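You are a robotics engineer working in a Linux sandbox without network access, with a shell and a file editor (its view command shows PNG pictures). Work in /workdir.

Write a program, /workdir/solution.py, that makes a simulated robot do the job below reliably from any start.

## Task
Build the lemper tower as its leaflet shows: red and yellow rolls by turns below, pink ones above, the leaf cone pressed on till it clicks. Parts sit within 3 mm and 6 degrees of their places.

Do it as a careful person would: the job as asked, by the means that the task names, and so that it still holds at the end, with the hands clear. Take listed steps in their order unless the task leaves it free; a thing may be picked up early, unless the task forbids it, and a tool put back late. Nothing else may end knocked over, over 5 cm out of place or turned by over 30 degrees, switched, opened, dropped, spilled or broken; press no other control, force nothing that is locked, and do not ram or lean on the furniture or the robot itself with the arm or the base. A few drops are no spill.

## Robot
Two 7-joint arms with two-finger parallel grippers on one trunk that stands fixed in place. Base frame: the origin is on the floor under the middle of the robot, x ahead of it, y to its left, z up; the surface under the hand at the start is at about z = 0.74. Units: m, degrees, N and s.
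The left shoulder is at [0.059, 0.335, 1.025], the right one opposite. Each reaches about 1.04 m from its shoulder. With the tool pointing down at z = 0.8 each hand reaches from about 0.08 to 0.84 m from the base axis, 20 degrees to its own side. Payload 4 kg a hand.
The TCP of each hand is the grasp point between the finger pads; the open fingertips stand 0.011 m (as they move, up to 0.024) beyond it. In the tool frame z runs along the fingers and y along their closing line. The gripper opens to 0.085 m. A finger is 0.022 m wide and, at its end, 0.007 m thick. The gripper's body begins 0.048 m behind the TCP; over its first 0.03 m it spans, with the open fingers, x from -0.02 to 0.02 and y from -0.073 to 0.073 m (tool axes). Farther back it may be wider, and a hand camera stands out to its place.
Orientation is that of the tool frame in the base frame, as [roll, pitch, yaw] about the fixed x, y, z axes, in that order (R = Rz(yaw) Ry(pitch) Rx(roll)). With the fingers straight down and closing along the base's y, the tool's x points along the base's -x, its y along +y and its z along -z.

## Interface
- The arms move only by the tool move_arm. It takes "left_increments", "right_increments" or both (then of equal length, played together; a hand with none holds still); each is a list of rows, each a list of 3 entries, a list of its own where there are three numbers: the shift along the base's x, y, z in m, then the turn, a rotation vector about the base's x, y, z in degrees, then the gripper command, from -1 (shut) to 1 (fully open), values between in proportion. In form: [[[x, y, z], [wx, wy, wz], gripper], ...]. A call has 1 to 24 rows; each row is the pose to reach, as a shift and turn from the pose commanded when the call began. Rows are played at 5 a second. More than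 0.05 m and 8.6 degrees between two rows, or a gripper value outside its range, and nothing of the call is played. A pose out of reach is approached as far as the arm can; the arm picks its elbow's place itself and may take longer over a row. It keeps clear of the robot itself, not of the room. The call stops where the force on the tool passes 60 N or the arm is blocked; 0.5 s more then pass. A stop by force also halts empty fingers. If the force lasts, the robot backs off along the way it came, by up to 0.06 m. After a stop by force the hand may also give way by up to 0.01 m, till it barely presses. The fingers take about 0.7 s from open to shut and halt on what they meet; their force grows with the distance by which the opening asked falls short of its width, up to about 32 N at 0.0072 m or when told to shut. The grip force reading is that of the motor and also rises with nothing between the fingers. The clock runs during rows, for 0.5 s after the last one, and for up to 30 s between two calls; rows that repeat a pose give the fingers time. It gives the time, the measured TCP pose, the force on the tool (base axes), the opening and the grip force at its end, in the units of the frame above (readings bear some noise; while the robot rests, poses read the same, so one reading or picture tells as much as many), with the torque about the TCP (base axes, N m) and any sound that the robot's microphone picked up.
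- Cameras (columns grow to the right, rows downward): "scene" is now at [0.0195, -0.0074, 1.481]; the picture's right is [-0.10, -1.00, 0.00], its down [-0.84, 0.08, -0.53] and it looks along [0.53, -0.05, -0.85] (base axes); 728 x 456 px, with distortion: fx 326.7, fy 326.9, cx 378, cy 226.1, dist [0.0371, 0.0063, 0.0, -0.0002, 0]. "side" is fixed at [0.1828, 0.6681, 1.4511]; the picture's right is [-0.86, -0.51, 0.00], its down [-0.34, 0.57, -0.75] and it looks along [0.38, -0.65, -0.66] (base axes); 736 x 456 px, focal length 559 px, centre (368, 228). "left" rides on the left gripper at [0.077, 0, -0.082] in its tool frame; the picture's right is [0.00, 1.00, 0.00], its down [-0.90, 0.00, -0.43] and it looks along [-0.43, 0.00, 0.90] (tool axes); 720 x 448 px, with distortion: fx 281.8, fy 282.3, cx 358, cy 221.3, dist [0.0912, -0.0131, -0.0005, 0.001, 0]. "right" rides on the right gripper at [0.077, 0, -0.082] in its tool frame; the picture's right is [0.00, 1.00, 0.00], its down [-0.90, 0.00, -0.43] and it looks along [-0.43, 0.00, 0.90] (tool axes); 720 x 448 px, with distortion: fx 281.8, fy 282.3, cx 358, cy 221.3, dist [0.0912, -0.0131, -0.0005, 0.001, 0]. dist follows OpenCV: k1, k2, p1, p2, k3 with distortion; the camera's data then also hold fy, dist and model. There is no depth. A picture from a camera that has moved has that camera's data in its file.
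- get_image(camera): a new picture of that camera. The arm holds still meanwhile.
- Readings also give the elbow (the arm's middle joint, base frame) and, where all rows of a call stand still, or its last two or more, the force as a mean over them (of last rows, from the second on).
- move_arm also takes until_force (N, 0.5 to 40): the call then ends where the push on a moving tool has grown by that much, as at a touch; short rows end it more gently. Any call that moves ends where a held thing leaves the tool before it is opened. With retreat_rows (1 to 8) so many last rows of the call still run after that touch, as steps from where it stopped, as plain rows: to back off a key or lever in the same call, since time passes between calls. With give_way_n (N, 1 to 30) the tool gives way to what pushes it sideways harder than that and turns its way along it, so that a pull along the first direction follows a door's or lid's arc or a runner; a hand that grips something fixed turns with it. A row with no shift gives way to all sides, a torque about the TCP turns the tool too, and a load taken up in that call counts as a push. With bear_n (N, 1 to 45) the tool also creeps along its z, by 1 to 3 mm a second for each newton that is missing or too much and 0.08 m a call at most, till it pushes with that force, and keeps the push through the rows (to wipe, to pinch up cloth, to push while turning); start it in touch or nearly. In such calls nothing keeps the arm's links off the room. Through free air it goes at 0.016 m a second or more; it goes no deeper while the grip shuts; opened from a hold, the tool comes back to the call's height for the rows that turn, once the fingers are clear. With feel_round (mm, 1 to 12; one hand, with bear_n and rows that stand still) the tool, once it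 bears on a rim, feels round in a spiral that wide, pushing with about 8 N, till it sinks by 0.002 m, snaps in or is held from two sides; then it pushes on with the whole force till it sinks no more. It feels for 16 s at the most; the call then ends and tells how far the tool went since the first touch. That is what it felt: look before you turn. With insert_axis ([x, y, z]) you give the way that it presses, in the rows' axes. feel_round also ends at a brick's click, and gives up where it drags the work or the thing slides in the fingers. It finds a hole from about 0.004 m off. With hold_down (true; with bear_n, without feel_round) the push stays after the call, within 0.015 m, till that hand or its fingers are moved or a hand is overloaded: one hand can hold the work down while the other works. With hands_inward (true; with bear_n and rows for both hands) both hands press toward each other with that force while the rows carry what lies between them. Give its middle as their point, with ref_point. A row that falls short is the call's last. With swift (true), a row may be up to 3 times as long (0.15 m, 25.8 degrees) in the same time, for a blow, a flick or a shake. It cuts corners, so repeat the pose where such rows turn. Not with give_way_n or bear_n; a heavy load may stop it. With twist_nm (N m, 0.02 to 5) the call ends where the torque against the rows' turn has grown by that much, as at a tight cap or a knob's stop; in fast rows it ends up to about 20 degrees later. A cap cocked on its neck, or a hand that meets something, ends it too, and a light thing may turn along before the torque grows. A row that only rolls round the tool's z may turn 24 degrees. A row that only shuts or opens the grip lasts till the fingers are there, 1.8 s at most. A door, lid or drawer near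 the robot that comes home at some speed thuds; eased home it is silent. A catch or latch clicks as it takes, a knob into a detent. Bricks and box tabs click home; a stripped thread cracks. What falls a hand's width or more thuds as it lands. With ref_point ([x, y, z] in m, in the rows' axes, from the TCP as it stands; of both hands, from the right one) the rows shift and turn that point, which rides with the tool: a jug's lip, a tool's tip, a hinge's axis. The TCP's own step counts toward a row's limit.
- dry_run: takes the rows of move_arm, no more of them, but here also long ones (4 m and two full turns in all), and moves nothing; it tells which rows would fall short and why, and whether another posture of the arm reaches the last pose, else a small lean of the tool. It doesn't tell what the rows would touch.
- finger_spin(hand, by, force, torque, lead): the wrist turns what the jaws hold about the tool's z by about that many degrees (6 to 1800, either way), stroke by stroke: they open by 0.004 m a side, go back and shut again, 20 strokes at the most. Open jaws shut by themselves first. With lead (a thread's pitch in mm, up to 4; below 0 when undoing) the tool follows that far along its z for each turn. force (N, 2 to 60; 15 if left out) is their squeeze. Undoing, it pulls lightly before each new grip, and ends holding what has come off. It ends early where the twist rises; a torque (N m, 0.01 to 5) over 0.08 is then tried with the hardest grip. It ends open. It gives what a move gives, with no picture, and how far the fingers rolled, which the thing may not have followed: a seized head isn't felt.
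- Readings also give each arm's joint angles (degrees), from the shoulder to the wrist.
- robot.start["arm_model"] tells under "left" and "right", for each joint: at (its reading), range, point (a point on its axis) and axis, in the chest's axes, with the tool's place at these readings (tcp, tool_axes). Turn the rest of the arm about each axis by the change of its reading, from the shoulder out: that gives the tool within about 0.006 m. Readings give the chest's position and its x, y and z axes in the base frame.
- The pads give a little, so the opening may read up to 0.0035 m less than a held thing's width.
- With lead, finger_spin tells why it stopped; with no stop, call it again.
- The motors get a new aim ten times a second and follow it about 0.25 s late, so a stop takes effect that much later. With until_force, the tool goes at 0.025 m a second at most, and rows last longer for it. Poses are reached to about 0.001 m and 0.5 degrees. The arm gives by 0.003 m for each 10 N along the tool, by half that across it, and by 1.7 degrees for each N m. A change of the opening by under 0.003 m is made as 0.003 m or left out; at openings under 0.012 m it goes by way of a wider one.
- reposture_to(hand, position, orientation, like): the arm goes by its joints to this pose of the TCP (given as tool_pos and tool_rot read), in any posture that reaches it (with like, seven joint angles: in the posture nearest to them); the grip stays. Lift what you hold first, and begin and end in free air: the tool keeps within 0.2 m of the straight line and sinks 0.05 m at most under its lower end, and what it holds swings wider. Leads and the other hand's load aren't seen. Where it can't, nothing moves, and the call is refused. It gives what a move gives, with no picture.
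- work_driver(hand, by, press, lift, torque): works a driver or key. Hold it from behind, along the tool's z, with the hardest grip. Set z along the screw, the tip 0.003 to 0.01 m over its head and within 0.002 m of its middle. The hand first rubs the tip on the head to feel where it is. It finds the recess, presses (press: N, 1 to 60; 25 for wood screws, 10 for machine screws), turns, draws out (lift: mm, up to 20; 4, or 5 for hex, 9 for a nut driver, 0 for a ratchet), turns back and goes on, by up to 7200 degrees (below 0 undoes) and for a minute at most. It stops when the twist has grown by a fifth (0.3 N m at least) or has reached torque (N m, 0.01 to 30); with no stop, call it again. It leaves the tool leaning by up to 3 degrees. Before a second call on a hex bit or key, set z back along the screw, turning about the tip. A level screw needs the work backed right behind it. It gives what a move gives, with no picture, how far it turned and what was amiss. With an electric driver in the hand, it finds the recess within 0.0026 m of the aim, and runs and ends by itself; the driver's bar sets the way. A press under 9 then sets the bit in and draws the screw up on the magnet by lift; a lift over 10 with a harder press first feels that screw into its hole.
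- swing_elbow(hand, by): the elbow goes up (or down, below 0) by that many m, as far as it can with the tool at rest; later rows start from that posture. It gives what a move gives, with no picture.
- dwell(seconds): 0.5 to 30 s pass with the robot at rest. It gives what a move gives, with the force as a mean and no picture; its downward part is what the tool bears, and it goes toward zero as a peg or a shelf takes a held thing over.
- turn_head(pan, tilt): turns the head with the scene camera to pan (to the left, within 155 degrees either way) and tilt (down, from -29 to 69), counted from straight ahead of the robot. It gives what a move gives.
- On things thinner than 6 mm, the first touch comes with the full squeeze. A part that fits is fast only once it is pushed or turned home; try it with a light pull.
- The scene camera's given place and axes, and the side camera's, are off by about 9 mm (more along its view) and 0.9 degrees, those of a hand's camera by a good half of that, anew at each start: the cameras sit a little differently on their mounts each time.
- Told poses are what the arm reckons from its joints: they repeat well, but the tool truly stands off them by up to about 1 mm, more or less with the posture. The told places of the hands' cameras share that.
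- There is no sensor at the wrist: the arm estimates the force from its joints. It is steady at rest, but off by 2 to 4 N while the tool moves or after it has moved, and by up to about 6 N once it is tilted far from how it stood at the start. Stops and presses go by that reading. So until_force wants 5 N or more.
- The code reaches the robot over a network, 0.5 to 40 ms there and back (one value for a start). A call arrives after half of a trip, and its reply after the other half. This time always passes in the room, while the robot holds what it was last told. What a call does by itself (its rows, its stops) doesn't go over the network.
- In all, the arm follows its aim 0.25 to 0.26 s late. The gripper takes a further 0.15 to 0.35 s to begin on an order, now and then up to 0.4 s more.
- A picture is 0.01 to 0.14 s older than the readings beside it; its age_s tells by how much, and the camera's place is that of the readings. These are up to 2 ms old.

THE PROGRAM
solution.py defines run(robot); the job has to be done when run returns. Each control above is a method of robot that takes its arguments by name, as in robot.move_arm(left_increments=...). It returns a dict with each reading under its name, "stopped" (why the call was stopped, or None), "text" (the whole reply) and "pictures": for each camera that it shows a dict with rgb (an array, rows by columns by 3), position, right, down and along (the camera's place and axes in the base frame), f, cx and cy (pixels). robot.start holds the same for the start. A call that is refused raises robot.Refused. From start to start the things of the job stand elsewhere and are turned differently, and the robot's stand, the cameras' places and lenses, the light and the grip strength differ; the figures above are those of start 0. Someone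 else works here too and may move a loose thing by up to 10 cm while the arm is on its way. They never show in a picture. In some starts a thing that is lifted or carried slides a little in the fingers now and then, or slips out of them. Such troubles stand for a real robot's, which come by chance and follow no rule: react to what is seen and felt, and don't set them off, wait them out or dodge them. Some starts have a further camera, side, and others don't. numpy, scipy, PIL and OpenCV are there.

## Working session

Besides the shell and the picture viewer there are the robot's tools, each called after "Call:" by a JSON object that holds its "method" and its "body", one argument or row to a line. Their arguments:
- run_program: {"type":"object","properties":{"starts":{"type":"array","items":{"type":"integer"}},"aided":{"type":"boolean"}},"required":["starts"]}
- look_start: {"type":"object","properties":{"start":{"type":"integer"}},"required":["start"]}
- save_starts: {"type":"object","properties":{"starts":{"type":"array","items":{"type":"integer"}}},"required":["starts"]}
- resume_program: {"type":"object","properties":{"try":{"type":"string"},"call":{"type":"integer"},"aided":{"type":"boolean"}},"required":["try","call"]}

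Start 0 reads:
t: 0.0
left_tool_pos: [0.5059, 0.1988, 1.0294]
left_tool_rot: [180.0, 0.0, 180.0]
left_force: [0.0, 0.0, 0.0]
left_torque: [0.0, 0.0, 0.0]
left_opening: 0.0851
left_grip_force: 0.0
left_joint angles: [-7.7, 26.9, -38.1, 80.6, 16.6, 78.1, 149.3]
left_elbow: [0.2439, 0.3619, 1.4021]
right_tool_pos: [0.4219, -0.1824, 1.0696]
right_tool_rot: [179.9, 0.1, -180.0]
right_force: [0.0, 0.0, 0.0]
right_torque: [0.0, 0.0, 0.0]
right_opening: 0.0851
right_grip_force: 0.0
right_joint angles: [-19.4, 19.2, -57.2, 88.2, 16.2, 81.4, 141.3]
right_elbow: [0.1829, -0.3819, 1.424]
chest position: [0.0, -0.0001, 1.0249]
chest axes: [[1.0, 0.0, 0.0], [0.0, 1.0, 0.0], [0.0, 0.0, 1.0]]
head pan, tilt: [-5.6, 57.9]
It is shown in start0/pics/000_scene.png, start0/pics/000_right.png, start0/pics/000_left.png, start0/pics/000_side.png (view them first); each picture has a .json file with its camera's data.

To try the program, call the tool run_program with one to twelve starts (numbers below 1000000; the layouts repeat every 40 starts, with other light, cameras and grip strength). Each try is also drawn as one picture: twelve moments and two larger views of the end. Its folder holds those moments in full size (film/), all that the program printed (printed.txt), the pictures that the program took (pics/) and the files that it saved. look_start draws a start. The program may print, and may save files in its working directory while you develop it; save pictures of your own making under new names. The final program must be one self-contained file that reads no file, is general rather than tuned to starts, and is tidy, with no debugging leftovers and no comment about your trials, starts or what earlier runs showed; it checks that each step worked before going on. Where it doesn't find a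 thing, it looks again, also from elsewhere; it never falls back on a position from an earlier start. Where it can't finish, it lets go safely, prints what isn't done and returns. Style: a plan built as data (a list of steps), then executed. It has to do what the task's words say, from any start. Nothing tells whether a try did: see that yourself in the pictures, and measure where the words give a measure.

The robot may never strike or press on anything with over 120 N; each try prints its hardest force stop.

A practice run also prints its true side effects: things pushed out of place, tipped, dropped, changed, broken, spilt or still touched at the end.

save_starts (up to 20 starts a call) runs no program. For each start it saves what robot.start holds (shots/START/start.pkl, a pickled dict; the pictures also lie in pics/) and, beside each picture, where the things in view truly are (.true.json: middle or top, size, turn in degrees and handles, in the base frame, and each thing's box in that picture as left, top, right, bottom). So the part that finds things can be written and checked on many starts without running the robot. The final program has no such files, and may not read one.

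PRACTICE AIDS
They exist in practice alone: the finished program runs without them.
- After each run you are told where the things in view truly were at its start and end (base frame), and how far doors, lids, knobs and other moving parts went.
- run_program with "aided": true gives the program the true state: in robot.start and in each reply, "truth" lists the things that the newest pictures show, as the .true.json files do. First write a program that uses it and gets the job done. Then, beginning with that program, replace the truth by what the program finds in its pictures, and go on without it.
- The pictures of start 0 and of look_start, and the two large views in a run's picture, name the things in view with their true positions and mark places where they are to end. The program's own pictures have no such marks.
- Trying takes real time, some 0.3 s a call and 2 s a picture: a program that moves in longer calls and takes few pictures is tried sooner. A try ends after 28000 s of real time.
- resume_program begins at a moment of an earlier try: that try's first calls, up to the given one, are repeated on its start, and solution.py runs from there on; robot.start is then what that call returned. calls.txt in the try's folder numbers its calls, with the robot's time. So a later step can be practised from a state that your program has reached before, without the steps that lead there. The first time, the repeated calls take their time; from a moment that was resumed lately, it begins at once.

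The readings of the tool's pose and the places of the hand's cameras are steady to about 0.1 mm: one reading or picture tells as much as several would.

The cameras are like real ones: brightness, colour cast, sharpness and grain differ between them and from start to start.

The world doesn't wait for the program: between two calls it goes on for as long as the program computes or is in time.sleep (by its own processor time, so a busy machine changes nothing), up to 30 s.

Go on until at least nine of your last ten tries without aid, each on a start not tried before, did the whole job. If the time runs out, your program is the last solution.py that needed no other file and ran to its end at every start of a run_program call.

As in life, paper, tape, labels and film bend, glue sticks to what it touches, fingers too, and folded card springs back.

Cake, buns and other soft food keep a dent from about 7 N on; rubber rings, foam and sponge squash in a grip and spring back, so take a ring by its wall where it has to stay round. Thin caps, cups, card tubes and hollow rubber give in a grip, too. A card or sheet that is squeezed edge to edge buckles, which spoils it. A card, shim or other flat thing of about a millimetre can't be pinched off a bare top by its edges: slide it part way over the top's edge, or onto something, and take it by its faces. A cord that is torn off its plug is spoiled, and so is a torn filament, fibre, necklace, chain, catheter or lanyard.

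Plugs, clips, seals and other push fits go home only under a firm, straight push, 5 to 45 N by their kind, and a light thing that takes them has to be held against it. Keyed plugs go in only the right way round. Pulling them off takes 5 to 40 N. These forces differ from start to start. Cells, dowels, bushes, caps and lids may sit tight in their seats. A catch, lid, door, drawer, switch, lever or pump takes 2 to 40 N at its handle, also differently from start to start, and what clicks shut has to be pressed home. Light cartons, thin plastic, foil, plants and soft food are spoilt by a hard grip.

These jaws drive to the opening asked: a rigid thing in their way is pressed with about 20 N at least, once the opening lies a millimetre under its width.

```bash
cd /workdir; ls -laR . | head -50; cat start0/pics/*.json; nproc; free -g; python3 -c "import cv2, scipy, numpy; print(cv2.__version__, scipy.__version__, numpy.__version__)"; python3 --version
```

```text
.:
total 16
drwxr-xr-x  4 agent agent 4096 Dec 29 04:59 .
drwxr-xr-x 22 root  root  4096 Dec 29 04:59 ..
drwxr-xr-x  2 agent agent 4096 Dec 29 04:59 pics
drwxr-xr-x  3 agent agent 4096 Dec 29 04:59 start0

./pics:
total 8
drwxr-xr-x 2 agent agent 4096 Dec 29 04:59 .
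drwxr-xr-x 4 agent agent 4096 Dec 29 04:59 ..

./start0:
total 12
drwxr-xr-x 3 agent agent 4096 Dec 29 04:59 .
drwxr-xr-x 4 agent agent 4096 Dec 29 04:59 ..
drwxr-xr-x 2 agent agent 4096 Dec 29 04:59 pics

./start0/pics:
total 1952
drwxr-xr-x 2 agent agent   4096 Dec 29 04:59 .
drwxr-xr-x 3 agent agent   4096 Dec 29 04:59 ..
-rw-r--r-- 1 agent agent    271 Jan  1  1970 000_left.json
-rw-r--r-- 1 agent agent 450673 Jan  1  1970 000_left.png
-rw-r--r-- 1 agent agent    271 Jan  1  1970 000_right.json
-rw-r--r-- 1 agent agent 492907 Jan  1  1970 000_right.png
-rw-r--r-- 1 agent agent    271 Jan  1  1970 000_scene.json
-rw-r--r-- 1 agent agent 539387 Jan  1  1970 000_scene.png
-rw-r--r-- 1 agent agent    196 Jan  1  1970 000_side.json
-rw-r--r-- 1 agent agent 482664 Jan  1  1970 000_side.png
{"position": [0.4298, 0.1992, 1.111], "right": [-0.0006, 1.0, 0.0006], "down": [0.9021, 0.0003, 0.4315], "along": [0.4315, 0.0008, -0.9021], "f": 281.8, "cx": 358.0, "cy": 221.3, "fy": 282.3, "dist": [0.0912, -0.0131, -0.0005, 0.001, 0], "model": "radial", "age_s": 0.03}{"position": [0.3454, -0.1827, 1.1509], "right": [0.0, 1.0, 0.0017], "down": [0.9019, -0.0007, 0.4319], "along": [0.4319, 0.0015, -0.9019], "f": 281.8, "cx": 358.0, "cy": 221.3, "fy": 282.3, "dist": [0.0912, -0.0131, -0.0005, 0.001, 0], "model": "radial", "age_s": 0.028}{"position": [0.0195, -0.0074, 1.481], "right": [-0.098, -0.9952, 0.0], "down": [-0.8429, 0.083, -0.5316], "along": [0.5291, -0.0521, -0.847], "f": 326.7, "cx": 378.0, "cy": 226.1, "fy": 326.9, "dist": [0.0371, 0.0063, 0.0, -0.0002, 0], "model": "radial", "age_s": 0.041}{"position": [0.1828, 0.6681, 1.4511], "right": [-0.862, -0.507, 0.0], "down": [-0.3358, 0.571, -0.7491], "along": [0.3798, -0.6457, -0.6624], "f": 558.6, "cx": 368.0, "cy": 228.0, "age_s":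 0.102}2
               total        used        free      shared  buff/cache   available
Mem:               3           0           3           0           0           3
Swap:              0           0           0
4.12.0 1.16.1 2.3.5
Python 3.13.15
```

View /workdir/start0/pics/000_scene.png

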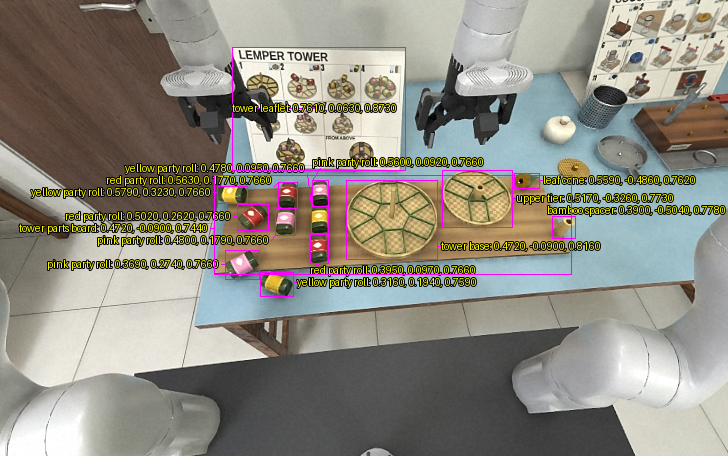

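View /workdir/start0/pics/000_right.png

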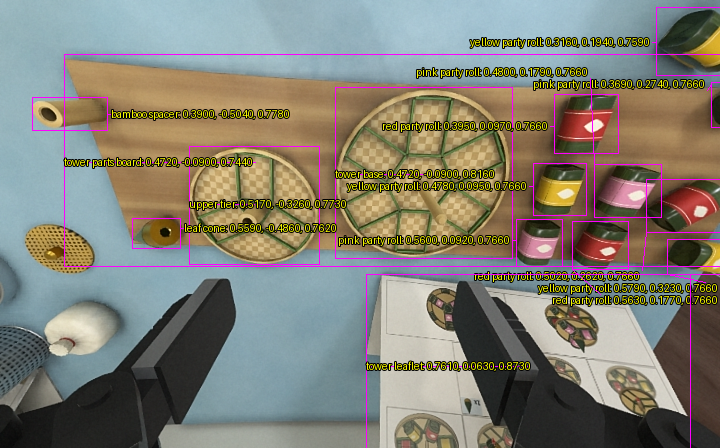

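View /workdir/start0/pics/000_left.png

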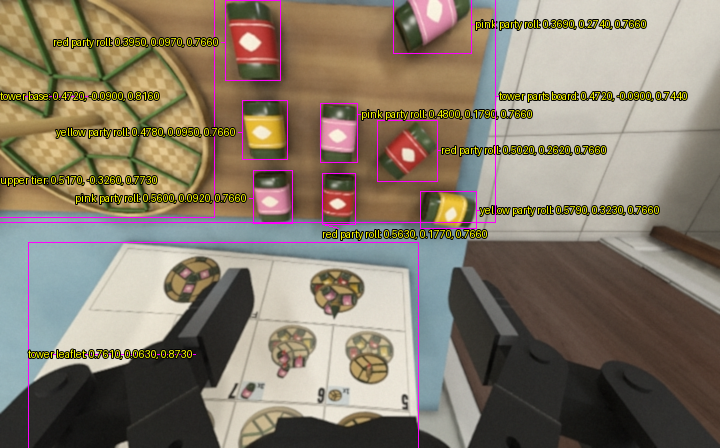

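View /workdir/start0/pics/000_side.png

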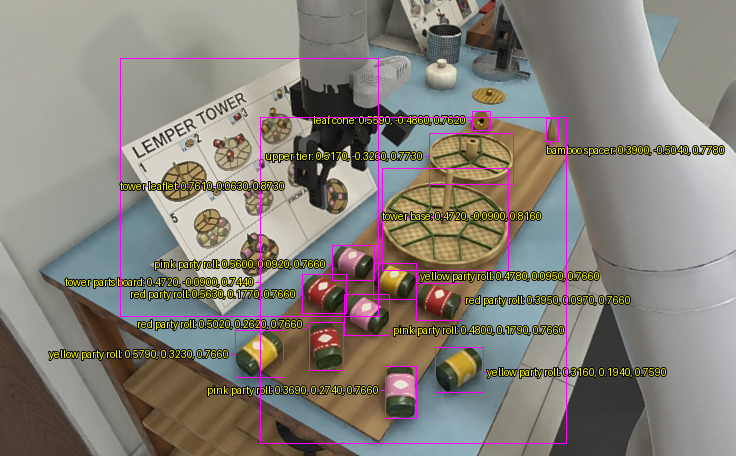

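Call:
{"method": "save_starts", "body": {
  "starts": [0,1,2,3,4,5,6,7,8,9,10,11,12,13,14,15,16,17,18,19]
}}

```text
shots/0: start.pkl, pics/000_scene.true.json, pics/000_right.true.json, pics/000_left.true.json, pics/000_side.true.json
shots/1: start.pkl, pics/000_scene.true.json, pics/000_right.true.json, pics/000_left.true.json, pics/000_side.true.json
shots/2: start.pkl, pics/000_scene.true.json, pics/000_right.true.json, pics/000_left.true.json, pics/000_side.true.json
shots/3: start.pkl, pics/000_scene.true.json, pics/000_right.true.json, pics/000_left.true.json, pics/000_side.true.json
shots/4: start.pkl, pics/000_scene.true.json, pics/000_right.true.json, pics/000_left.true.json, pics/000_side.true.json
shots/5: start.pkl, pics/000_scene.true.json, pics/000_right.true.json, pics/000_left.true.json, pics/000_side.true.json
shots/6: start.pkl, pics/000_scene.true.json, pics/000_right.true.json, pics/000_left.true.json, pics/000_side.true.json
shots/7: start.pkl, pics/000_scene.true.json, pics/000_right.true.json, pics/000_left.true.json, pics/000_side.true.json
shots/8: start.pkl, pics/000_scene.true.json, pics/000_right.true.json, pics/000_left.true.json, pics/000_side.true.json
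shots/9: start.pkl, pics/000_scene.true.json, pics/000_right.true.json, pics/000_left.true.json, pics/000_side.true.json
shots/10: start.pkl, pics/000_scene.true.json, pics/000_right.true.json, pics/000_left.true.json, pics/000_side.true.json
shots/11: start.pkl, pics/000_scene.true.json, pics/000_right.true.json, pics/000_left.true.json, pics/000_side.true.json
shots/12: start.pkl, pics/000_scene.true.json, pics/000_right.true.json, pics/000_left.true.json, pics/000_side.true.json
shots/13: start.pkl, pics/000_scene.true.json, pics/000_right.true.json, pics/000_left.true.json, pics/000_side.true.json
shots/14: start.pkl, pics/000_scene.true.json, pics/000_right.true.json, pics/000_left.true.json, pics/000_side.true.json
shots/15: start.pkl, pics/000_scene.true.json, pics/000_right.true.json, pics/000_left.true.json, pics/000_side.true.json
shots/16: start.pkl, pics/000_scene.true.json, pics/000_right.true.json, pics/000_left.true.json, pics/000_side.true.json
shots/17: start.pkl, pics/000_scene.true.json, pics/000_right.true.json, pics/000_left.true.json, pics/000_side.true.json
shots/18: start.pkl, pics/000_scene.true.json, pics/000_right.true.json, pics/000_left.true.json, pics/000_side.true.json
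shots/19: start.pkl, pics/000_scene.true.json, pics/000_right.true.json, pics/000_left.true.json, pics/000_side.true.json
```

```bash
cd /workdir; ls -R shots | head -40; cat shots/0/pics/*scene*.true.json
```

```text
shots:
0
1
10
11
12
13
14
15
16
17
18
19
2
3
4
5
6
7
8
9

shots/0:
pics
start.pkl

shots/0/pics:
000_left.json
000_left.png
000_left.true.json
000_right.json
000_right.png
000_right.true.json
000_scene.json
000_scene.png
000_scene.true.json
000_side.json
000_side.png
000_side.true.json

{"time_s": 0.0, "things": [{"name": "tower base", "centre": [0.472, -0.09, 0.816], "size": [0.235, 0.235, 0.134], "yaw": -92.0, "tilt": 0, "foot_top_z": [0.749, 0.883], "box": [346, 180, 437, 259]}, {"name": "bamboo spacer", "centre": [0.39, -0.504, 0.778], "size": [0.026, 0.025, 0.058], "yaw": 103.0, "tilt": 0, "foot_top_z": [0.749, 0.807], "box": [552, 216, 575, 238]}, {"name": "upper tier", "centre": [0.517, -0.326, 0.773], "size": [0.182, 0.179, 0.048], "yaw": 83.0, "tilt": 0, "foot_top_z": [0.749, 0.797], "box": [442, 170, 512, 227]}, {"name": "red party roll", "centre": [0.395, 0.097, 0.766], "size": [0.038, 0.06, 0.034], "yaw": -89.0, "tilt": 0, "foot_top_z": [0.749, 0.783], "box": [310, 234, 328, 263]}, {"name": "yellow party roll", "centre": [0.316, 0.194, 0.759], "size": [0.038, 0.06, 0.034], "yaw": -25.0, "tilt": 90, "foot_top_z": [0.74, 0.778], "box": [260, 272, 293, 296]}, {"name": "red party roll", "centre": [0.502, 0.262, 0.766], "size": [0.038, 0.06, 0.034], "yaw": 44.0, "tilt": 0, "foot_top_z": [0.749, 0.783], "box": [237, 204, 268, 230]}, {"name": "yellow party roll", "centre": [0.579, 0.323, 0.766], "size": [0.038, 0.06, 0.034], "yaw": 170.0, "tilt": 0, "foot_top_z": [0.749, 0.783], "box": [217, 186, 247, 203]}, {"name": "red party roll", "centre": [0.563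, 0.177, 0.766], "size": [0.038, 0.06, 0.034], "yaw": -96.0, "tilt": 0, "foot_top_z": [0.749, 0.783], "box": [278, 182, 297, 208]}, {"name": "yellow party roll", "centre": [0.478, 0.095, 0.766], "size": [0.038, 0.06, 0.034], "yaw": -90.0, "tilt": 0, "foot_top_z": [0.749, 0.783], "box": [311, 206, 328, 233]}, {"name": "pink party roll", "centre": [0.369, 0.274, 0.766], "size": [0.038, 0.06, 0.034], "yaw": 29.0, "tilt": 0, "foot_top_z": [0.749, 0.783], "box": [225, 250, 259, 279]}, {"name": "pink party roll", "centre": [0.48, 0.179, 0.766], "size": [0.038, 0.06, 0.034], "yaw": -96.0, "tilt": 0, "foot_top_z": [0.749, 0.783], "box": [275, 208, 295, 235]}, {"name": "pink party roll", "centre": [0.56, 0.092, 0.766], "size": [0.038, 0.06, 0.034], "yaw": -90.0, "tilt": 0, "foot_top_z": [0.749, 0.783], "box": [312, 180, 328, 206]}, {"name": "leaf cone", "centre": [0.559, -0.486, 0.762], "size": [0.041, 0.041, 0.075], "yaw": -28.0, "tilt": 108, "foot_top_z": [0.726, 0.797], "box": [514, 173, 539, 188]}, {"name": "tower parts board", "centre": [0.472, -0.09, 0.744], "size": [0.86, 0.245, 0.009], "yaw": -92.0, "tilt": 0, "foot_top_z": [0.74, 0.749], "box": [214, 175, 571, 274]}, {"name": "tower leaflet", "centre": [0.761, 0.063, 0.873], "size": [0.42, 0.193, 0.265], "yaw": -97.0, "tilt": 0, "foot_top_z": [0.74, 1.005], "box": [232, 47, 405, 170]}]}
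```

Call:
{"method": "save_starts", "body": {
  "starts": [20,21,22,23,24,25,26,27,28,29,30,31,32,33,34,35,36,37,38,39]
}}

```text
shots/20: start.pkl, pics/000_scene.true.json, pics/000_right.true.json, pics/000_left.true.json, pics/000_side.true.json
shots/21: start.pkl, pics/000_scene.true.json, pics/000_right.true.json, pics/000_left.true.json, pics/000_side.true.json
shots/22: start.pkl, pics/000_scene.true.json, pics/000_right.true.json, pics/000_left.true.json, pics/000_side.true.json
shots/23: start.pkl, pics/000_scene.true.json, pics/000_right.true.json, pics/000_left.true.json, pics/000_side.true.json
shots/24: start.pkl, pics/000_scene.true.json, pics/000_right.true.json, pics/000_left.true.json, pics/000_side.true.json
shots/25: start.pkl, pics/000_scene.true.json, pics/000_right.true.json, pics/000_left.true.json, pics/000_side.true.json
shots/26: start.pkl, pics/000_scene.true.json, pics/000_right.true.json, pics/000_left.true.json, pics/000_side.true.json
shots/27: start.pkl, pics/000_scene.true.json, pics/000_right.true.json, pics/000_left.true.json, pics/000_side.true.json
shots/28: start.pkl, pics/000_scene.true.json, pics/000_right.true.json, pics/000_left.true.json, pics/000_side.true.json
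shots/29: start.pkl, pics/000_scene.true.json, pics/000_right.true.json, pics/000_left.true.json, pics/000_side.true.json
shots/30: start.pkl, pics/000_scene.true.json, pics/000_right.true.json, pics/000_left.true.json, pics/000_side.true.json
shots/31: start.pkl, pics/000_scene.true.json, pics/000_right.true.json, pics/000_left.true.json, pics/000_side.true.json
shots/32: start.pkl, pics/000_scene.true.json, pics/000_right.true.json, pics/000_left.true.json, pics/000_side.true.json
shots/33: start.pkl, pics/000_scene.true.json, pics/000_right.true.json, pics/000_left.true.json, pics/000_side.true.json
shots/34: start.pkl, pics/000_scene.true.json, pics/000_right.true.json, pics/000_left.true.json, pics/000_side.true.json
shots/35: start.pkl, pics/000_scene.true.json, pics/000_right.true.json, pics/000_left.true.json, pics/000_side.true.json
shots/36: start.pkl, pics/000_scene.true.json, pics/000_right.true.json, pics/000_left.true.json, pics/000_side.true.json
shots/37: start.pkl, pics/000_scene.true.json, pics/000_right.true.json, pics/000_left.true.json, pics/000_side.true.json
shots/38: start.pkl, pics/000_scene.true.json, pics/000_right.true.json, pics/000_left.true.json, pics/000_side.true.json
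shots/39: start.pkl, pics/000_scene.true.json, pics/000_right.true.json, pics/000_left.true.json, pics/000_side.true.json
```

```bash
cd /workdir; mkdir -p tools view; cat > tools/summ.py <<'E'
import json,glob,pickle,sys
for s in range(40):
    th={}
    L=[]
    for f in sorted(glob.glob(f'shots/{s}/pics/*.true.json')):
        for t in json.load(open(f))['things']:
            k=(t['name'],tuple(t['centre']))
            th[k]=t
    print('== start',s)
    for k,t in sorted(th.items()):
        print('   %-20s'%t['name'],t['centre'],t['size'],'yaw',t['yaw'],'tilt',t['tilt'],t['foot_top_z'],{a:b for a,b in t.items() if a not in('name','centre','size','yaw','tilt','foot_top_z','box')} or '')
E
python3 tools/summ.py | head -120
python3 -c "
import pickle
d=pickle.load(open('shots/0/start.pkl','rb'))
for k,v in d.items():
    if k=='pictures':
        for c,p in v.items(): print(c,{a:(b if a!='rgb' else b.shape) for a,b in p.items()})
    else: print(k,repr(v))
"
```

```text
== start 0
   bamboo spacer        [0.39, -0.504, 0.778] [0.026, 0.025, 0.058] yaw 103.0 tilt 0 [0.749, 0.807] 
   leaf cone            [0.559, -0.486, 0.762] [0.041, 0.041, 0.075] yaw -28.0 tilt 108 [0.726, 0.797] 
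   pink party roll      [0.369, 0.274, 0.766] [0.038, 0.06, 0.034] yaw 29.0 tilt 0 [0.749, 0.783] 
   pink party roll      [0.48, 0.179, 0.766] [0.038, 0.06, 0.034] yaw -96.0 tilt 0 [0.749, 0.783] 
   pink party roll      [0.56, 0.092, 0.766] [0.038, 0.06, 0.034] yaw -90.0 tilt 0 [0.749, 0.783] 
   red party roll       [0.395, 0.097, 0.766] [0.038, 0.06, 0.034] yaw -89.0 tilt 0 [0.749, 0.783] 
   red party roll       [0.502, 0.262, 0.766] [0.038, 0.06, 0.034] yaw 44.0 tilt 0 [0.749, 0.783] 
   red party roll       [0.563, 0.177, 0.766] [0.038, 0.06, 0.034] yaw -96.0 tilt 0 [0.749, 0.783] 
   tower base           [0.472, -0.09, 0.816] [0.235, 0.235, 0.134] yaw -92.0 tilt 0 [0.749, 0.883] 
   tower leaflet        [0.761, 0.063, 0.873] [0.42, 0.193, 0.265] yaw -97.0 tilt 0 [0.74, 1.005] 
   tower parts board    [0.472, -0.09, 0.744] [0.86, 0.245, 0.009] yaw -92.0 tilt 0 [0.74, 0.749] 
   upper tier           [0.517, -0.326, 0.773] [0.182, 0.179, 0.048] yaw 83.0 tilt 0 [0.749, 0.797] 
   yellow party roll    [0.316, 0.194, 0.759] [0.038, 0.06, 0.034] yaw -25.0 tilt 90 [0.74, 0.778] 
   yellow party roll    [0.478, 0.095, 0.766] [0.038, 0.06, 0.034] yaw -90.0 tilt 0 [0.749, 0.783] 
   yellow party roll    [0.579, 0.323, 0.766] [0.038, 0.06, 0.034] yaw 170.0 tilt 0 [0.749, 0.783] 
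== start 1
   bamboo spacer        [0.601, -0.313, 0.752] [0.026, 0.025, 0.058] yaw 87.0 tilt 90 [0.735, 0.77] 
   leaf cone            [0.474, -0.268, 0.762] [0.041, 0.041, 0.075] yaw 165.0 tilt 108 [0.731, 0.793] 
   pink party roll      [0.356, 0.518, 0.766] [0.038, 0.06, 0.034] yaw -46.0 tilt 0 [0.749, 0.783] 
   pink party roll      [0.436, 0.377, 0.766] [0.038, 0.06, 0.034] yaw 54.0 tilt 0 [0.749, 0.783] 
   pink party roll      [0.549, 0.286, 0.766] [0.038, 0.06, 0.034] yaw 17.0 tilt 0 [0.749, 0.783] 
   red party roll       [0.347, 0.28, 0.766] [0.038, 0.06, 0.034] yaw -61.0 tilt 0 [0.749, 0.783] 
   red party roll       [0.459, 0.466, 0.766] [0.038, 0.06, 0.034] yaw -89.0 tilt 0 [0.749, 0.783] 
   red party roll       [0.554, 0.375, 0.766] [0.038, 0.06, 0.034] yaw -128.0 tilt 0 [0.749, 0.783] 
   tower base           [0.453, 0.111, 0.816] [0.235, 0.235, 0.134] yaw -91.0 tilt 0 [0.749, 0.883] 
   tower parts board    [0.453, 0.111, 0.744] [0.86, 0.245, 0.009] yaw -91.0 tilt 0 [0.74, 0.749] 
   upper tier           [0.448, -0.129, 0.773] [0.182, 0.179, 0.048] yaw -91.0 tilt 0 [0.749, 0.797] 
   yellow party roll    [0.338, 0.373, 0.766] [0.038, 0.06, 0.034] yaw 123.0 tilt 0 [0.749, 0.783] 
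   yellow party roll    [0.456, 0.296, 0.766] [0.038, 0.06, 0.034] yaw -89.0 tilt 0 [0.749, 0.783] 
   yellow party roll    [0.545, 0.499, 0.766] [0.038, 0.06, 0.034] yaw -84.0 tilt 0 [0.749, 0.783] 
== start 2
   bamboo spacer        [0.4, -0.448, 0.778] [0.026, 0.025, 0.058] yaw -129.0 tilt 0 [0.749, 0.807] 
   leaf cone            [0.63, -0.483, 0.762] [0.041, 0.041, 0.075] yaw -21.0 tilt 108 [0.731, 0.793] 
   pink party roll      [0.399, 0.344, 0.766] [0.038, 0.06, 0.034] yaw 121.0 tilt 0 [0.749, 0.783] 
   pink party roll      [0.505, 0.206, 0.766] [0.038, 0.06, 0.034] yaw -93.0 tilt 0 [0.749, 0.783] 
   pink party roll      [0.59, 0.123, 0.766] [0.038, 0.06, 0.034] yaw -87.0 tilt 0 [0.749, 0.783] 
   red party roll       [0.44, 0.121, 0.766] [0.038, 0.06, 0.034] yaw -3.0 tilt 0 [0.749, 0.783] 
   red party roll       [0.537, 0.336, 0.766] [0.038, 0.06, 0.034] yaw -4.0 tilt 0 [0.749, 0.783] 
   red party roll       [0.608, 0.201, 0.766] [0.038, 0.06, 0.034] yaw -48.0 tilt 0 [0.749, 0.783] 
   tower base           [0.511, -0.064, 0.816] [0.235, 0.235, 0.134] yaw -89.0 tilt 0 [0.749, 0.883] 
   tower leaflet        [0.817, 0.147, 0.873] [0.42, 0.193, 0.265] yaw -103.0 tilt 0 [0.74, 1.005] 
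   tower parts board    [0.511, -0.064, 0.744] [0.86, 0.245, 0.009] yaw -89.0 tilt 0 [0.74, 0.749] 
   upper tier           [0.516, -0.304, 0.773] [0.182, 0.179, 0.048] yaw -89.0 tilt 0 [0.749, 0.797] 
   yellow party roll    [0.385, 0.208, 0.766] [0.038, 0.06, 0.034] yaw -173.0 tilt 0 [0.749, 0.783] 
   yellow party roll    [0.507, 0.121, 0.766] [0.038, 0.06, 0.034] yaw -87.0 tilt 0 [0.749, 0.783] 
   yellow party roll    [0.615, 0.328, 0.766] [0.038, 0.06, 0.034] yaw 14.0 tilt 0 [0.749, 0.783] 
== start 3
   bamboo spacer        [0.458, -0.5, 0.778] [0.026, 0.025, 0.058] yaw -165.0 tilt 0 [0.749, 0.807] 
   leaf cone            [0.561, -0.518, 0.762] [0.041, 0.041, 0.075] yaw -39.0 tilt 108 [0.726, 0.797] 
   pink party roll      [0.275, 0.29, 0.757] [0.038, 0.06, 0.034] yaw -161.0 tilt 180 [0.74, 0.774] 
   pink party roll      [0.443, 0.165, 0.766] [0.038, 0.06, 0.034] yaw 120.0 tilt 0 [0.749, 0.783] 
   pink party roll      [0.576, 0.1, 0.766] [0.038, 0.06, 0.034] yaw 158.0 tilt 0 [0.749, 0.783] 
   red party roll       [0.332, 0.066, 0.764] [0.038, 0.06, 0.034] yaw -87.0 tilt 14 [0.74, 0.788] 
   red party roll       [0.409, 0.276, 0.766] [0.038, 0.06, 0.034] yaw -79.0 tilt 0 [0.749, 0.783] 
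   red party roll       [0.572, 0.266, 0.766] [0.038, 0.06, 0.034] yaw 83.0 tilt 0 [0.749, 0.783] 
   tower base           [0.477, -0.104, 0.816] [0.235, 0.235, 0.134] yaw -176.0 tilt 0 [0.749, 0.883] 
   tower leaflet        [0.768, 0.08, 0.873] [0.42, 0.193, 0.265] yaw -93.0 tilt 0 [0.74, 1.005] 
   tower parts board    [0.466, -0.1, 0.744] [0.86, 0.245, 0.009] yaw -89.0 tilt 0 [0.74, 0.749] 
   upper tier           [0.468, -0.34, 0.773] [0.182, 0.179, 0.048] yaw -89.0 tilt 0 [0.749, 0.797] 
   yellow party roll    [0.343, 0.172, 0.766] [0.038, 0.06, 0.034] yaw -173.0 tilt 0 [0.749, 0.783] 
   yellow party roll    [0.464, 0.085, 0.766] [0.038, 0.06, 0.034] yaw -87.0 tilt 0 [0.749, 0.783] 
   yellow party roll    [0.489, 0.323, 0.766] [0.038, 0.06, 0.034] yaw 36.0 tilt 0 [0.749, 0.783] 
== start 4
   bamboo spacer        [0.527, -0.413, 0.752] [0.026, 0.025, 0.058] yaw -2.0 tilt 90 [0.735, 0.77] 
   leaf cone            [0.663, -0.387, 0.759] [0.041, 0.041, 0.075] yaw -29.0 tilt 92 [0.729, 0.789] 
   pink party roll      [0.544, 0.476, 0.766] [0.038, 0.06, 0.034] yaw 71.0 tilt 0 [0.749, 0.783] 
   pink party roll      [0.593, 0.31, 0.766] [0.038, 0.06, 0.034] yaw 21.0 tilt 0 [0.749, 0.783] 
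   pink party roll      [0.707, 0.237, 0.766] [0.038, 0.06, 0.034] yaw -88.0 tilt 0 [0.749, 0.783] 
   red party roll       [0.541, 0.239, 0.766] [0.038, 0.06, 0.034] yaw -87.0 tilt 0 [0.749, 0.783] 
   red party roll       [0.625, 0.408, 0.766] [0.038, 0.06, 0.034] yaw -88.0 tilt 0 [0.749, 0.783] 
   red party roll       [0.708, 0.322, 0.766] [0.038, 0.06, 0.034] yaw -94.0 tilt 0 [0.749, 0.783] 
   tower base           [0.623, 0.053, 0.816] [0.235, 0.235, 0.134] yaw -90.0 tilt 0 [0.749, 0.883] 
   tower parts board    [0.623, 0.053, 0.744] [0.86, 0.245, 0.009] yaw -90.0 tilt 0 [0.74, 0.749] 
   upper tier           [0.621, -0.187, 0.773] [0.182, 0.179, 0.048] yaw -90.0 tilt 0 [0.749, 0.797] 
   yellow party roll    [0.492, 0.344, 0.764] [0.038, 0.06, 0.034] yaw 99.0 tilt 14 [0.74, 0.788] 
   yellow party roll    [0.624, 0.238, 0.766] [0.038, 0.06, 0.034] yaw -88.0 tilt 0 [0.749, 0.783] 
   yellow party roll    [0.682, 0.462, 0.766] [0.038, 0.06, 0.034] yaw 95.0 tilt 0 [0.749, 0.783] 
== start 5
   bamboo spacer        [0.426, -0.334, 0.752] [0.026, 0.025, 0.058] yaw 99.0 tilt 90 [0.735, 0.77] 
   leaf cone            [0.688, -0.282, 0.762] [0.041, 0.041, 0.075] yaw -58.0 tilt 108 [0.726, 0.797] 
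   pink party roll      [0.435, 0.548, 0.757] [0.038, 0.06, 0.034] yaw -92.0 tilt 0 [0.74, 0.774] 
   pink party roll      [0.569, 0.371, 0.766] [0.038, 0.06, 0.034] yaw -93.0 tilt 0 [0.749, 0.783] 
   pink party roll      [0.655, 0.279, 0.766] [0.038, 0.06, 0.034] yaw 59.0 tilt 0 [0.749, 0.783] 
   red party roll       [0.463, 0.292, 0.766] [0.038, 0.06, 0.034] yaw -26.0 tilt 0 [0.749, 0.783] 
   red party roll       [0.592, 0.51, 0.766] [0.038, 0.06, 0.034] yaw -123.0 tilt 0 [0.749, 0.783] 
   red party roll       [0.654, 0.387, 0.766] [0.038, 0.06, 0.034] yaw 74.0 tilt 0 [0.749, 0.783] 
   tower base           [0.575, 0.101, 0.816] [0.235, 0.235, 0.134] yaw -89.0 tilt 0 [0.749, 0.883] 
   tower parts board    [0.575, 0.101, 0.744] [0.86, 0.245, 0.009] yaw -89.0 tilt 0 [0.74, 0.749] 
   upper tier           [0.58, -0.139, 0.773] [0.182, 0.179, 0.048] yaw -89.0 tilt 0 [0.749, 0.797] 
   yellow party roll    [0.486, 0.369, 0.766] [0.038, 0.06, 0.034] yaw -93.0 tilt 0 [0.749, 0.783] 
   yellow party roll    [0.571, 0.286, 0.766] [0.038, 0.06, 0.034] yaw -87.0 tilt 0 [0.749, 0.783] 
   yellow party roll    [0.687, 0.517, 0.766] [0.038, 0.06, 0.034] yaw 5.0 tilt 0 [0.749, 0.783] 
== start 6
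   bamboo spacer        [0.619, -0.268, 0.778] [0.026, 0.025, 0.058] yaw 88.0 tilt 0 [0.749, 0.807] 
   leaf cone            [0.629, -0.366, 0.753] [0.041, 0.041, 0.075] yaw -103.0 tilt 108 [0.714, 0.792] 
   pink party roll      [0.438, 0.466, 0.766] [0.038, 0.06, 0.034] yaw -59.0 tilt 0 [0.749, 0.783] 
   pink party roll      [0.556, 0.377, 0.766] [0.038, 0.06, 0.034] yaw -93.0 tilt 0 [0.749, 0.783] 
   pink party roll      [0.641, 0.294, 0.766] [0.038, 0.06, 0.034] yaw -87.0 tilt 0 [0.749, 0.783] 
   red party roll       [0.475, 0.29, 0.766] [0.038, 0.06, 0.034] yaw -86.0 tilt 0 [0.749, 0.783] 
   red party roll       [0.531, 0.457, 0.766] [0.038, 0.06, 0.034] yaw -61.0 tilt 0 [0.749, 0.783] 
   red party roll       [0.639, 0.379, 0.766] [0.038, 0.06, 0.034] yaw -93.0 tilt 0 [0.749, 0.783] 
   tower base           [0.562, 0.107, 0.816] [0.235, 0.235, 0.134] yaw -89.0 tilt 0 [0.749, 0.883] 
   tower parts board    [0.562, 0.107, 0.744] [0.86, 0.245, 0.009] yaw -89.0 tilt 0 [0.74, 0.749] 
   upper tier           [0.439, -0.255, 0.772] [0.182, 0.179, 0.048] yaw 97.0 tilt 6 [0.739, 0.806] 
   yellow party roll    [0.447, 0.355, 0.766] [0.038, 0.06, 0.034] yaw 125.0 tilt 0 [0.749, 0.783] 
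   yellow party roll    [0.558, 0.292, 0.766] [0.038, 0.06, 0.034] yaw -87.0 tilt 0 [0.749, 0.783] 
   yellow party roll    [0.652, 0.506, 0.766] [0.038, 0.06, 0.034] yaw 71.0 tilt 0 [0.749, 0.783] 
== start 7
   bamboo spacer        [0.284, -0.362, 0.769] [0.026, 0.025, 0.058] yaw 128.0 tilt 0 [0.74, 0.798] 
   leaf cone            [0.452, -0.355, 0.762] [0.041, 0.041, 0.075] yaw 175.0 tilt 108 [0.731, 0.793] 
   pink party roll      [0.331, 0.402, 0.766] [0.038, 0.06, 0.034] yaw 54.0 tilt 0 [0.749, 0.783] 
   pink party roll      [0.437, 0.305, 0.766] [0.038, 0.06, 0.034] yaw -95.0 tilt 0 [0.749, 0.783] 
   pink party roll      [0.511, 0.203, 0.766] [0.038, 0.06, 0.034] yaw 44.0 tilt 0 [0.749, 0.783] 
   red party roll       [0.28, 0.22, 0.759] [0.038, 0.06, 0.034] yaw -137.0 tilt 22 [0.736, 0.782] 
   red party roll       [0.424, 0.369, 0.766] [0.038, 0.06, 0.034] yaw -63.0 tilt 0 [0.749, 0.783] 
   red party roll       [0.52, 0.303, 0.766] [0.038, 0.06, 0.034] yaw -95.0 tilt 0 [0.749, 0.783] 
   tower base           [0.432, 0.035, 0.816] [0.235, 0.235, 0.134] yaw -91.0 tilt 0 [0.749, 0.883] 
   tower parts board    [0.432, 0.035, 0.744] [0.86, 0.245, 0.009] yaw -91.0 tilt 0 [0.74, 0.749] 
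   upper tier           [0.428, -0.205, 0.773] [0.182, 0.179, 0.048] yaw -91.0 tilt 0 [0.749, 0.797] 
stopped None
text 't: 0.0\nleft_tool_pos: [0.5059, 0.1988, 1.0294]\nleft_tool_rot: [180.0, 0.0, 180.0]\nleft_force: [0.0, 0.0, 0.0]\nleft_torque: [0.0, 0.0, 0.0]\nleft_opening: 0.0851\nleft_grip_force: 0.0\nleft_joint angles: [-7.7, 26.9, -38.1, 80.6, 16.6, 78.1, 149.3]\nleft_elbow: [0.2439, 0.3619, 1.4021]\nright_tool_pos: [0.4219, -0.1824, 1.0696]\nright_tool_rot: [179.9, 0.1, -180.0]\nright_force: [0.0, 0.0, 0.0]\nright_torque: [0.0, 0.0, 0.0]\nright_opening: 0.0851\nright_grip_force: 0.0\nright_joint angles: [-19.4, 19.2, -57.2, 88.2, 16.2, 81.4, 141.3]\nright_elbow: [0.1829, -0.3819, 1.424]\nchest position: [0.0, -0.0001, 1.0249]\nchest axes: [[1.0, 0.0, 0.0], [0.0, 1.0, 0.0], [0.0, 0.0, 1.0]]\nhead pan, tilt: [-5.6, 57.9]'
t 0.0
left_tool_pos [0.5059, 0.1988, 1.0294]
left_tool_rot [180.0, 0.0, 180.0]
left_force [0.0, 0.0, 0.0]
left_torque [0.0, 0.0, 0.0]
left_opening 0.0851
left_grip_force 0.0
left_joint angles [-7.7, 26.9, -38.1, 80.6, 16.6, 78.1, 149.3]
left_elbow [0.2439, 0.3619, 1.4021]
right_tool_pos [0.4219, -0.1824, 1.0696]
right_tool_rot [179.9, 0.1, -180.0]
right_force [0.0, 0.0, 0.0]
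right_torque [0.0, 0.0, 0.0]
right_opening 0.0851
right_grip_force 0.0
right_joint angles [-19.4, 19.2, -57.2, 88.2, 16.2, 81.4, 141.3]
right_elbow [0.1829, -0.3819, 1.424]
chest position [0.0, -0.0001, 1.0249]
chest axes [[1.0, 0.0, 0.0], [0.0, 1.0, 0.0], [0.0, 0.0, 1.0]]
head pan, tilt [-5.6, 57.9]
scene {'position': array([ 0.0195, -0.0074,  1.481 ]), 'right': array([-0.098 , -0.9952,  0.    ]), 'down': array([-0.8429,  0.083 , -0.5316]), 'along': array([ 0.5291, -0.0521, -0.847 ]), 'f': 326.7, 'cx': 378.0, 'cy': 226.1, 'fy': 326.9, 'dist': array([ 0.0371,  0.0063,  0.    , -0.0002,  0.    ]), 'model': 'radial', 'age_s': 0.041, 'rgb': (456, 728, 3)}
right {'position': array([ 0.3454, -0.1827,  1.1509]), 'right': array([0.    , 1.    , 0.0017]), 'down': array([ 9.019e-01, -7.000e-04,  4.319e-01]), 'along': array([ 0.4319,  0.0015, -0.9019]), 'f': 281.8, 'cx': 358.0, 'cy': 221.3, 'fy': 282.3, 'dist': array([ 0.0912, -0.0131, -0.0005,  0.001 ,  0.    ]), 'model': 'radial', 'age_s': 0.028, 'rgb': (448, 720, 3)}
left {'position': array([0.4298, 0.1992, 1.111 ]), 'right': array([-6.e-04,  1.e+00,  6.e-04]), 'down': array([9.021e-01, 3.000e-04, 4.315e-01]), 'along': array([ 4.315e-01,  8.000e-04, -9.021e-01]), 'f': 281.8, 'cx': 358.0, 'cy': 221.3, 'fy': 282.3, 'dist': array([ 0.0912, -0.0131, -0.0005,  0.001 ,  0.    ]), 'model': 'radial', 'age_s': 0.03, 'rgb': (448, 720, 3)}
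side {'position': array([0.1828, 0.6681, 1.4511]), 'right': array([-0.862, -0.507,  0.   ]), 'down': array([-0.3358,  0.571 , -0.7491]), 'along': array([ 0.3798, -0.6457, -0.6624]), 'f': 558.6, 'cx': 368.0, 'cy': 228.0, 'age_s': 0.102, 'rgb': (456, 736, 3)}
arm_model {'left': {'at': [-7.71, 26.91, -38.05, 80.58, 16.56, 78.12, 149.26], 'range': [[-175.0, 175.0], [-126.0, 126.0], [-175.0, 175.0], [2.0, 145.0], [-175.0, 175.0], [-117.0, 117.0], [-175.0, 175.0]], 'point': [[0.06, 0.33, -0.1284], [0.0593, 0.3353, 0.0], [0.1528, 0.3544, 0.1876], [0.2443, 0.3617, 0.377], [0.4169, 0.2521, 0.3359], [0.5059, 0.1991, 0.3141], [0.5059, 0.1989, 0.1467]], 'axis': [[0.0, 0.0, -1.0], [-0.1342, 0.991, 0.0], [0.4485, 0.0607, 0.8917], [0.439, 0.8541, -0.2789], [0.8414, -0.4997, -0.2056], [0.5106, 0.8598, -0.0001], [0.0002, -0.0002, -1.0]], 'slides': [False, False, False, False, False, False, False], 'tcp': [0.5059, 0.1989, 0.0046], 'tool_axes': [[-1.0, -0.0006, -0.0002], [-0.0006, 1.0, -0.0002], [0.0002, -0.0002, -1.0]]}, 'right': {'at': [-19.44, 19.19, -57.18, 88.21, 16.21, 81.38, 141.31], 'range': [[-175.0, 175.0], [-126.0, 126.0], [-175.0, 175.0], [2.0, 145.0], [-175.0, 175.0], [-117.0, 117.0], [-175.0, 175.0]], 'point': [[0.06, -0.33, -0.1284], [0.0582, -0.3351, 0.0], [0.1213, -0.3641, 0.1987], [0.1829, -0.3822, 0.3991], [0.3401, -0.2484, 0.3699], [0.4218, -0.1827, 0.3542], [0.4218, -0.1824, 0.1868]], 'axis': [[0.0, 0.0, 1.0], [0.3329, 0.943, 0.0], [-0.31, 0.1094, -0.9444], [-0.568, 0.7753, 0.2763], [-0.7718, -0.6183, 0.1485], [-0.6253, 0.7804, 0.0002], [-0.001, -0.001, 1.0]], 'slides': [False, False, False, False, False, False, False], 'tcp': [0.422, -0.1823, 0.0447], 'tool_axes': [[-1.0, -0.0002, -0.001], [-0.0002, 1.0, 0.001], [0.001, 0.001, -1.0]]}}Traceback (most recent call last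):
  File "/workdir/tools/summ.py", line 11, in <module>
    print('   %-20s'%t['name'],t['centre'],t['size'],'yaw',t['yaw'],'tilt',t['tilt'],t['foot_top_z'],{a:b for a,b in t.items() if a not in('name','centre','size','yaw','tilt','foot_top_z','box')} or '')
    ~~~~~^^^^^^^^^^^^^^^^^^^^^^^^^^^^^^^^^^^^^^^^^^^^^^^^^^^^^^^^^^^^^^^^^^^^^^^^^^^^^^^^^^^^^^^^^^^^^^^^^^^^^^^^^^^^^^^^^^^^^^^^^^^^^^^^^^^^^^^^^^^^^^^^^^^^^^^^^^^^^^^^^^^^^^^^^^^^^^^^^^^^^^^^^^^^^^^^^
BrokenPipeError: [Errno 32] Broken pipe
```

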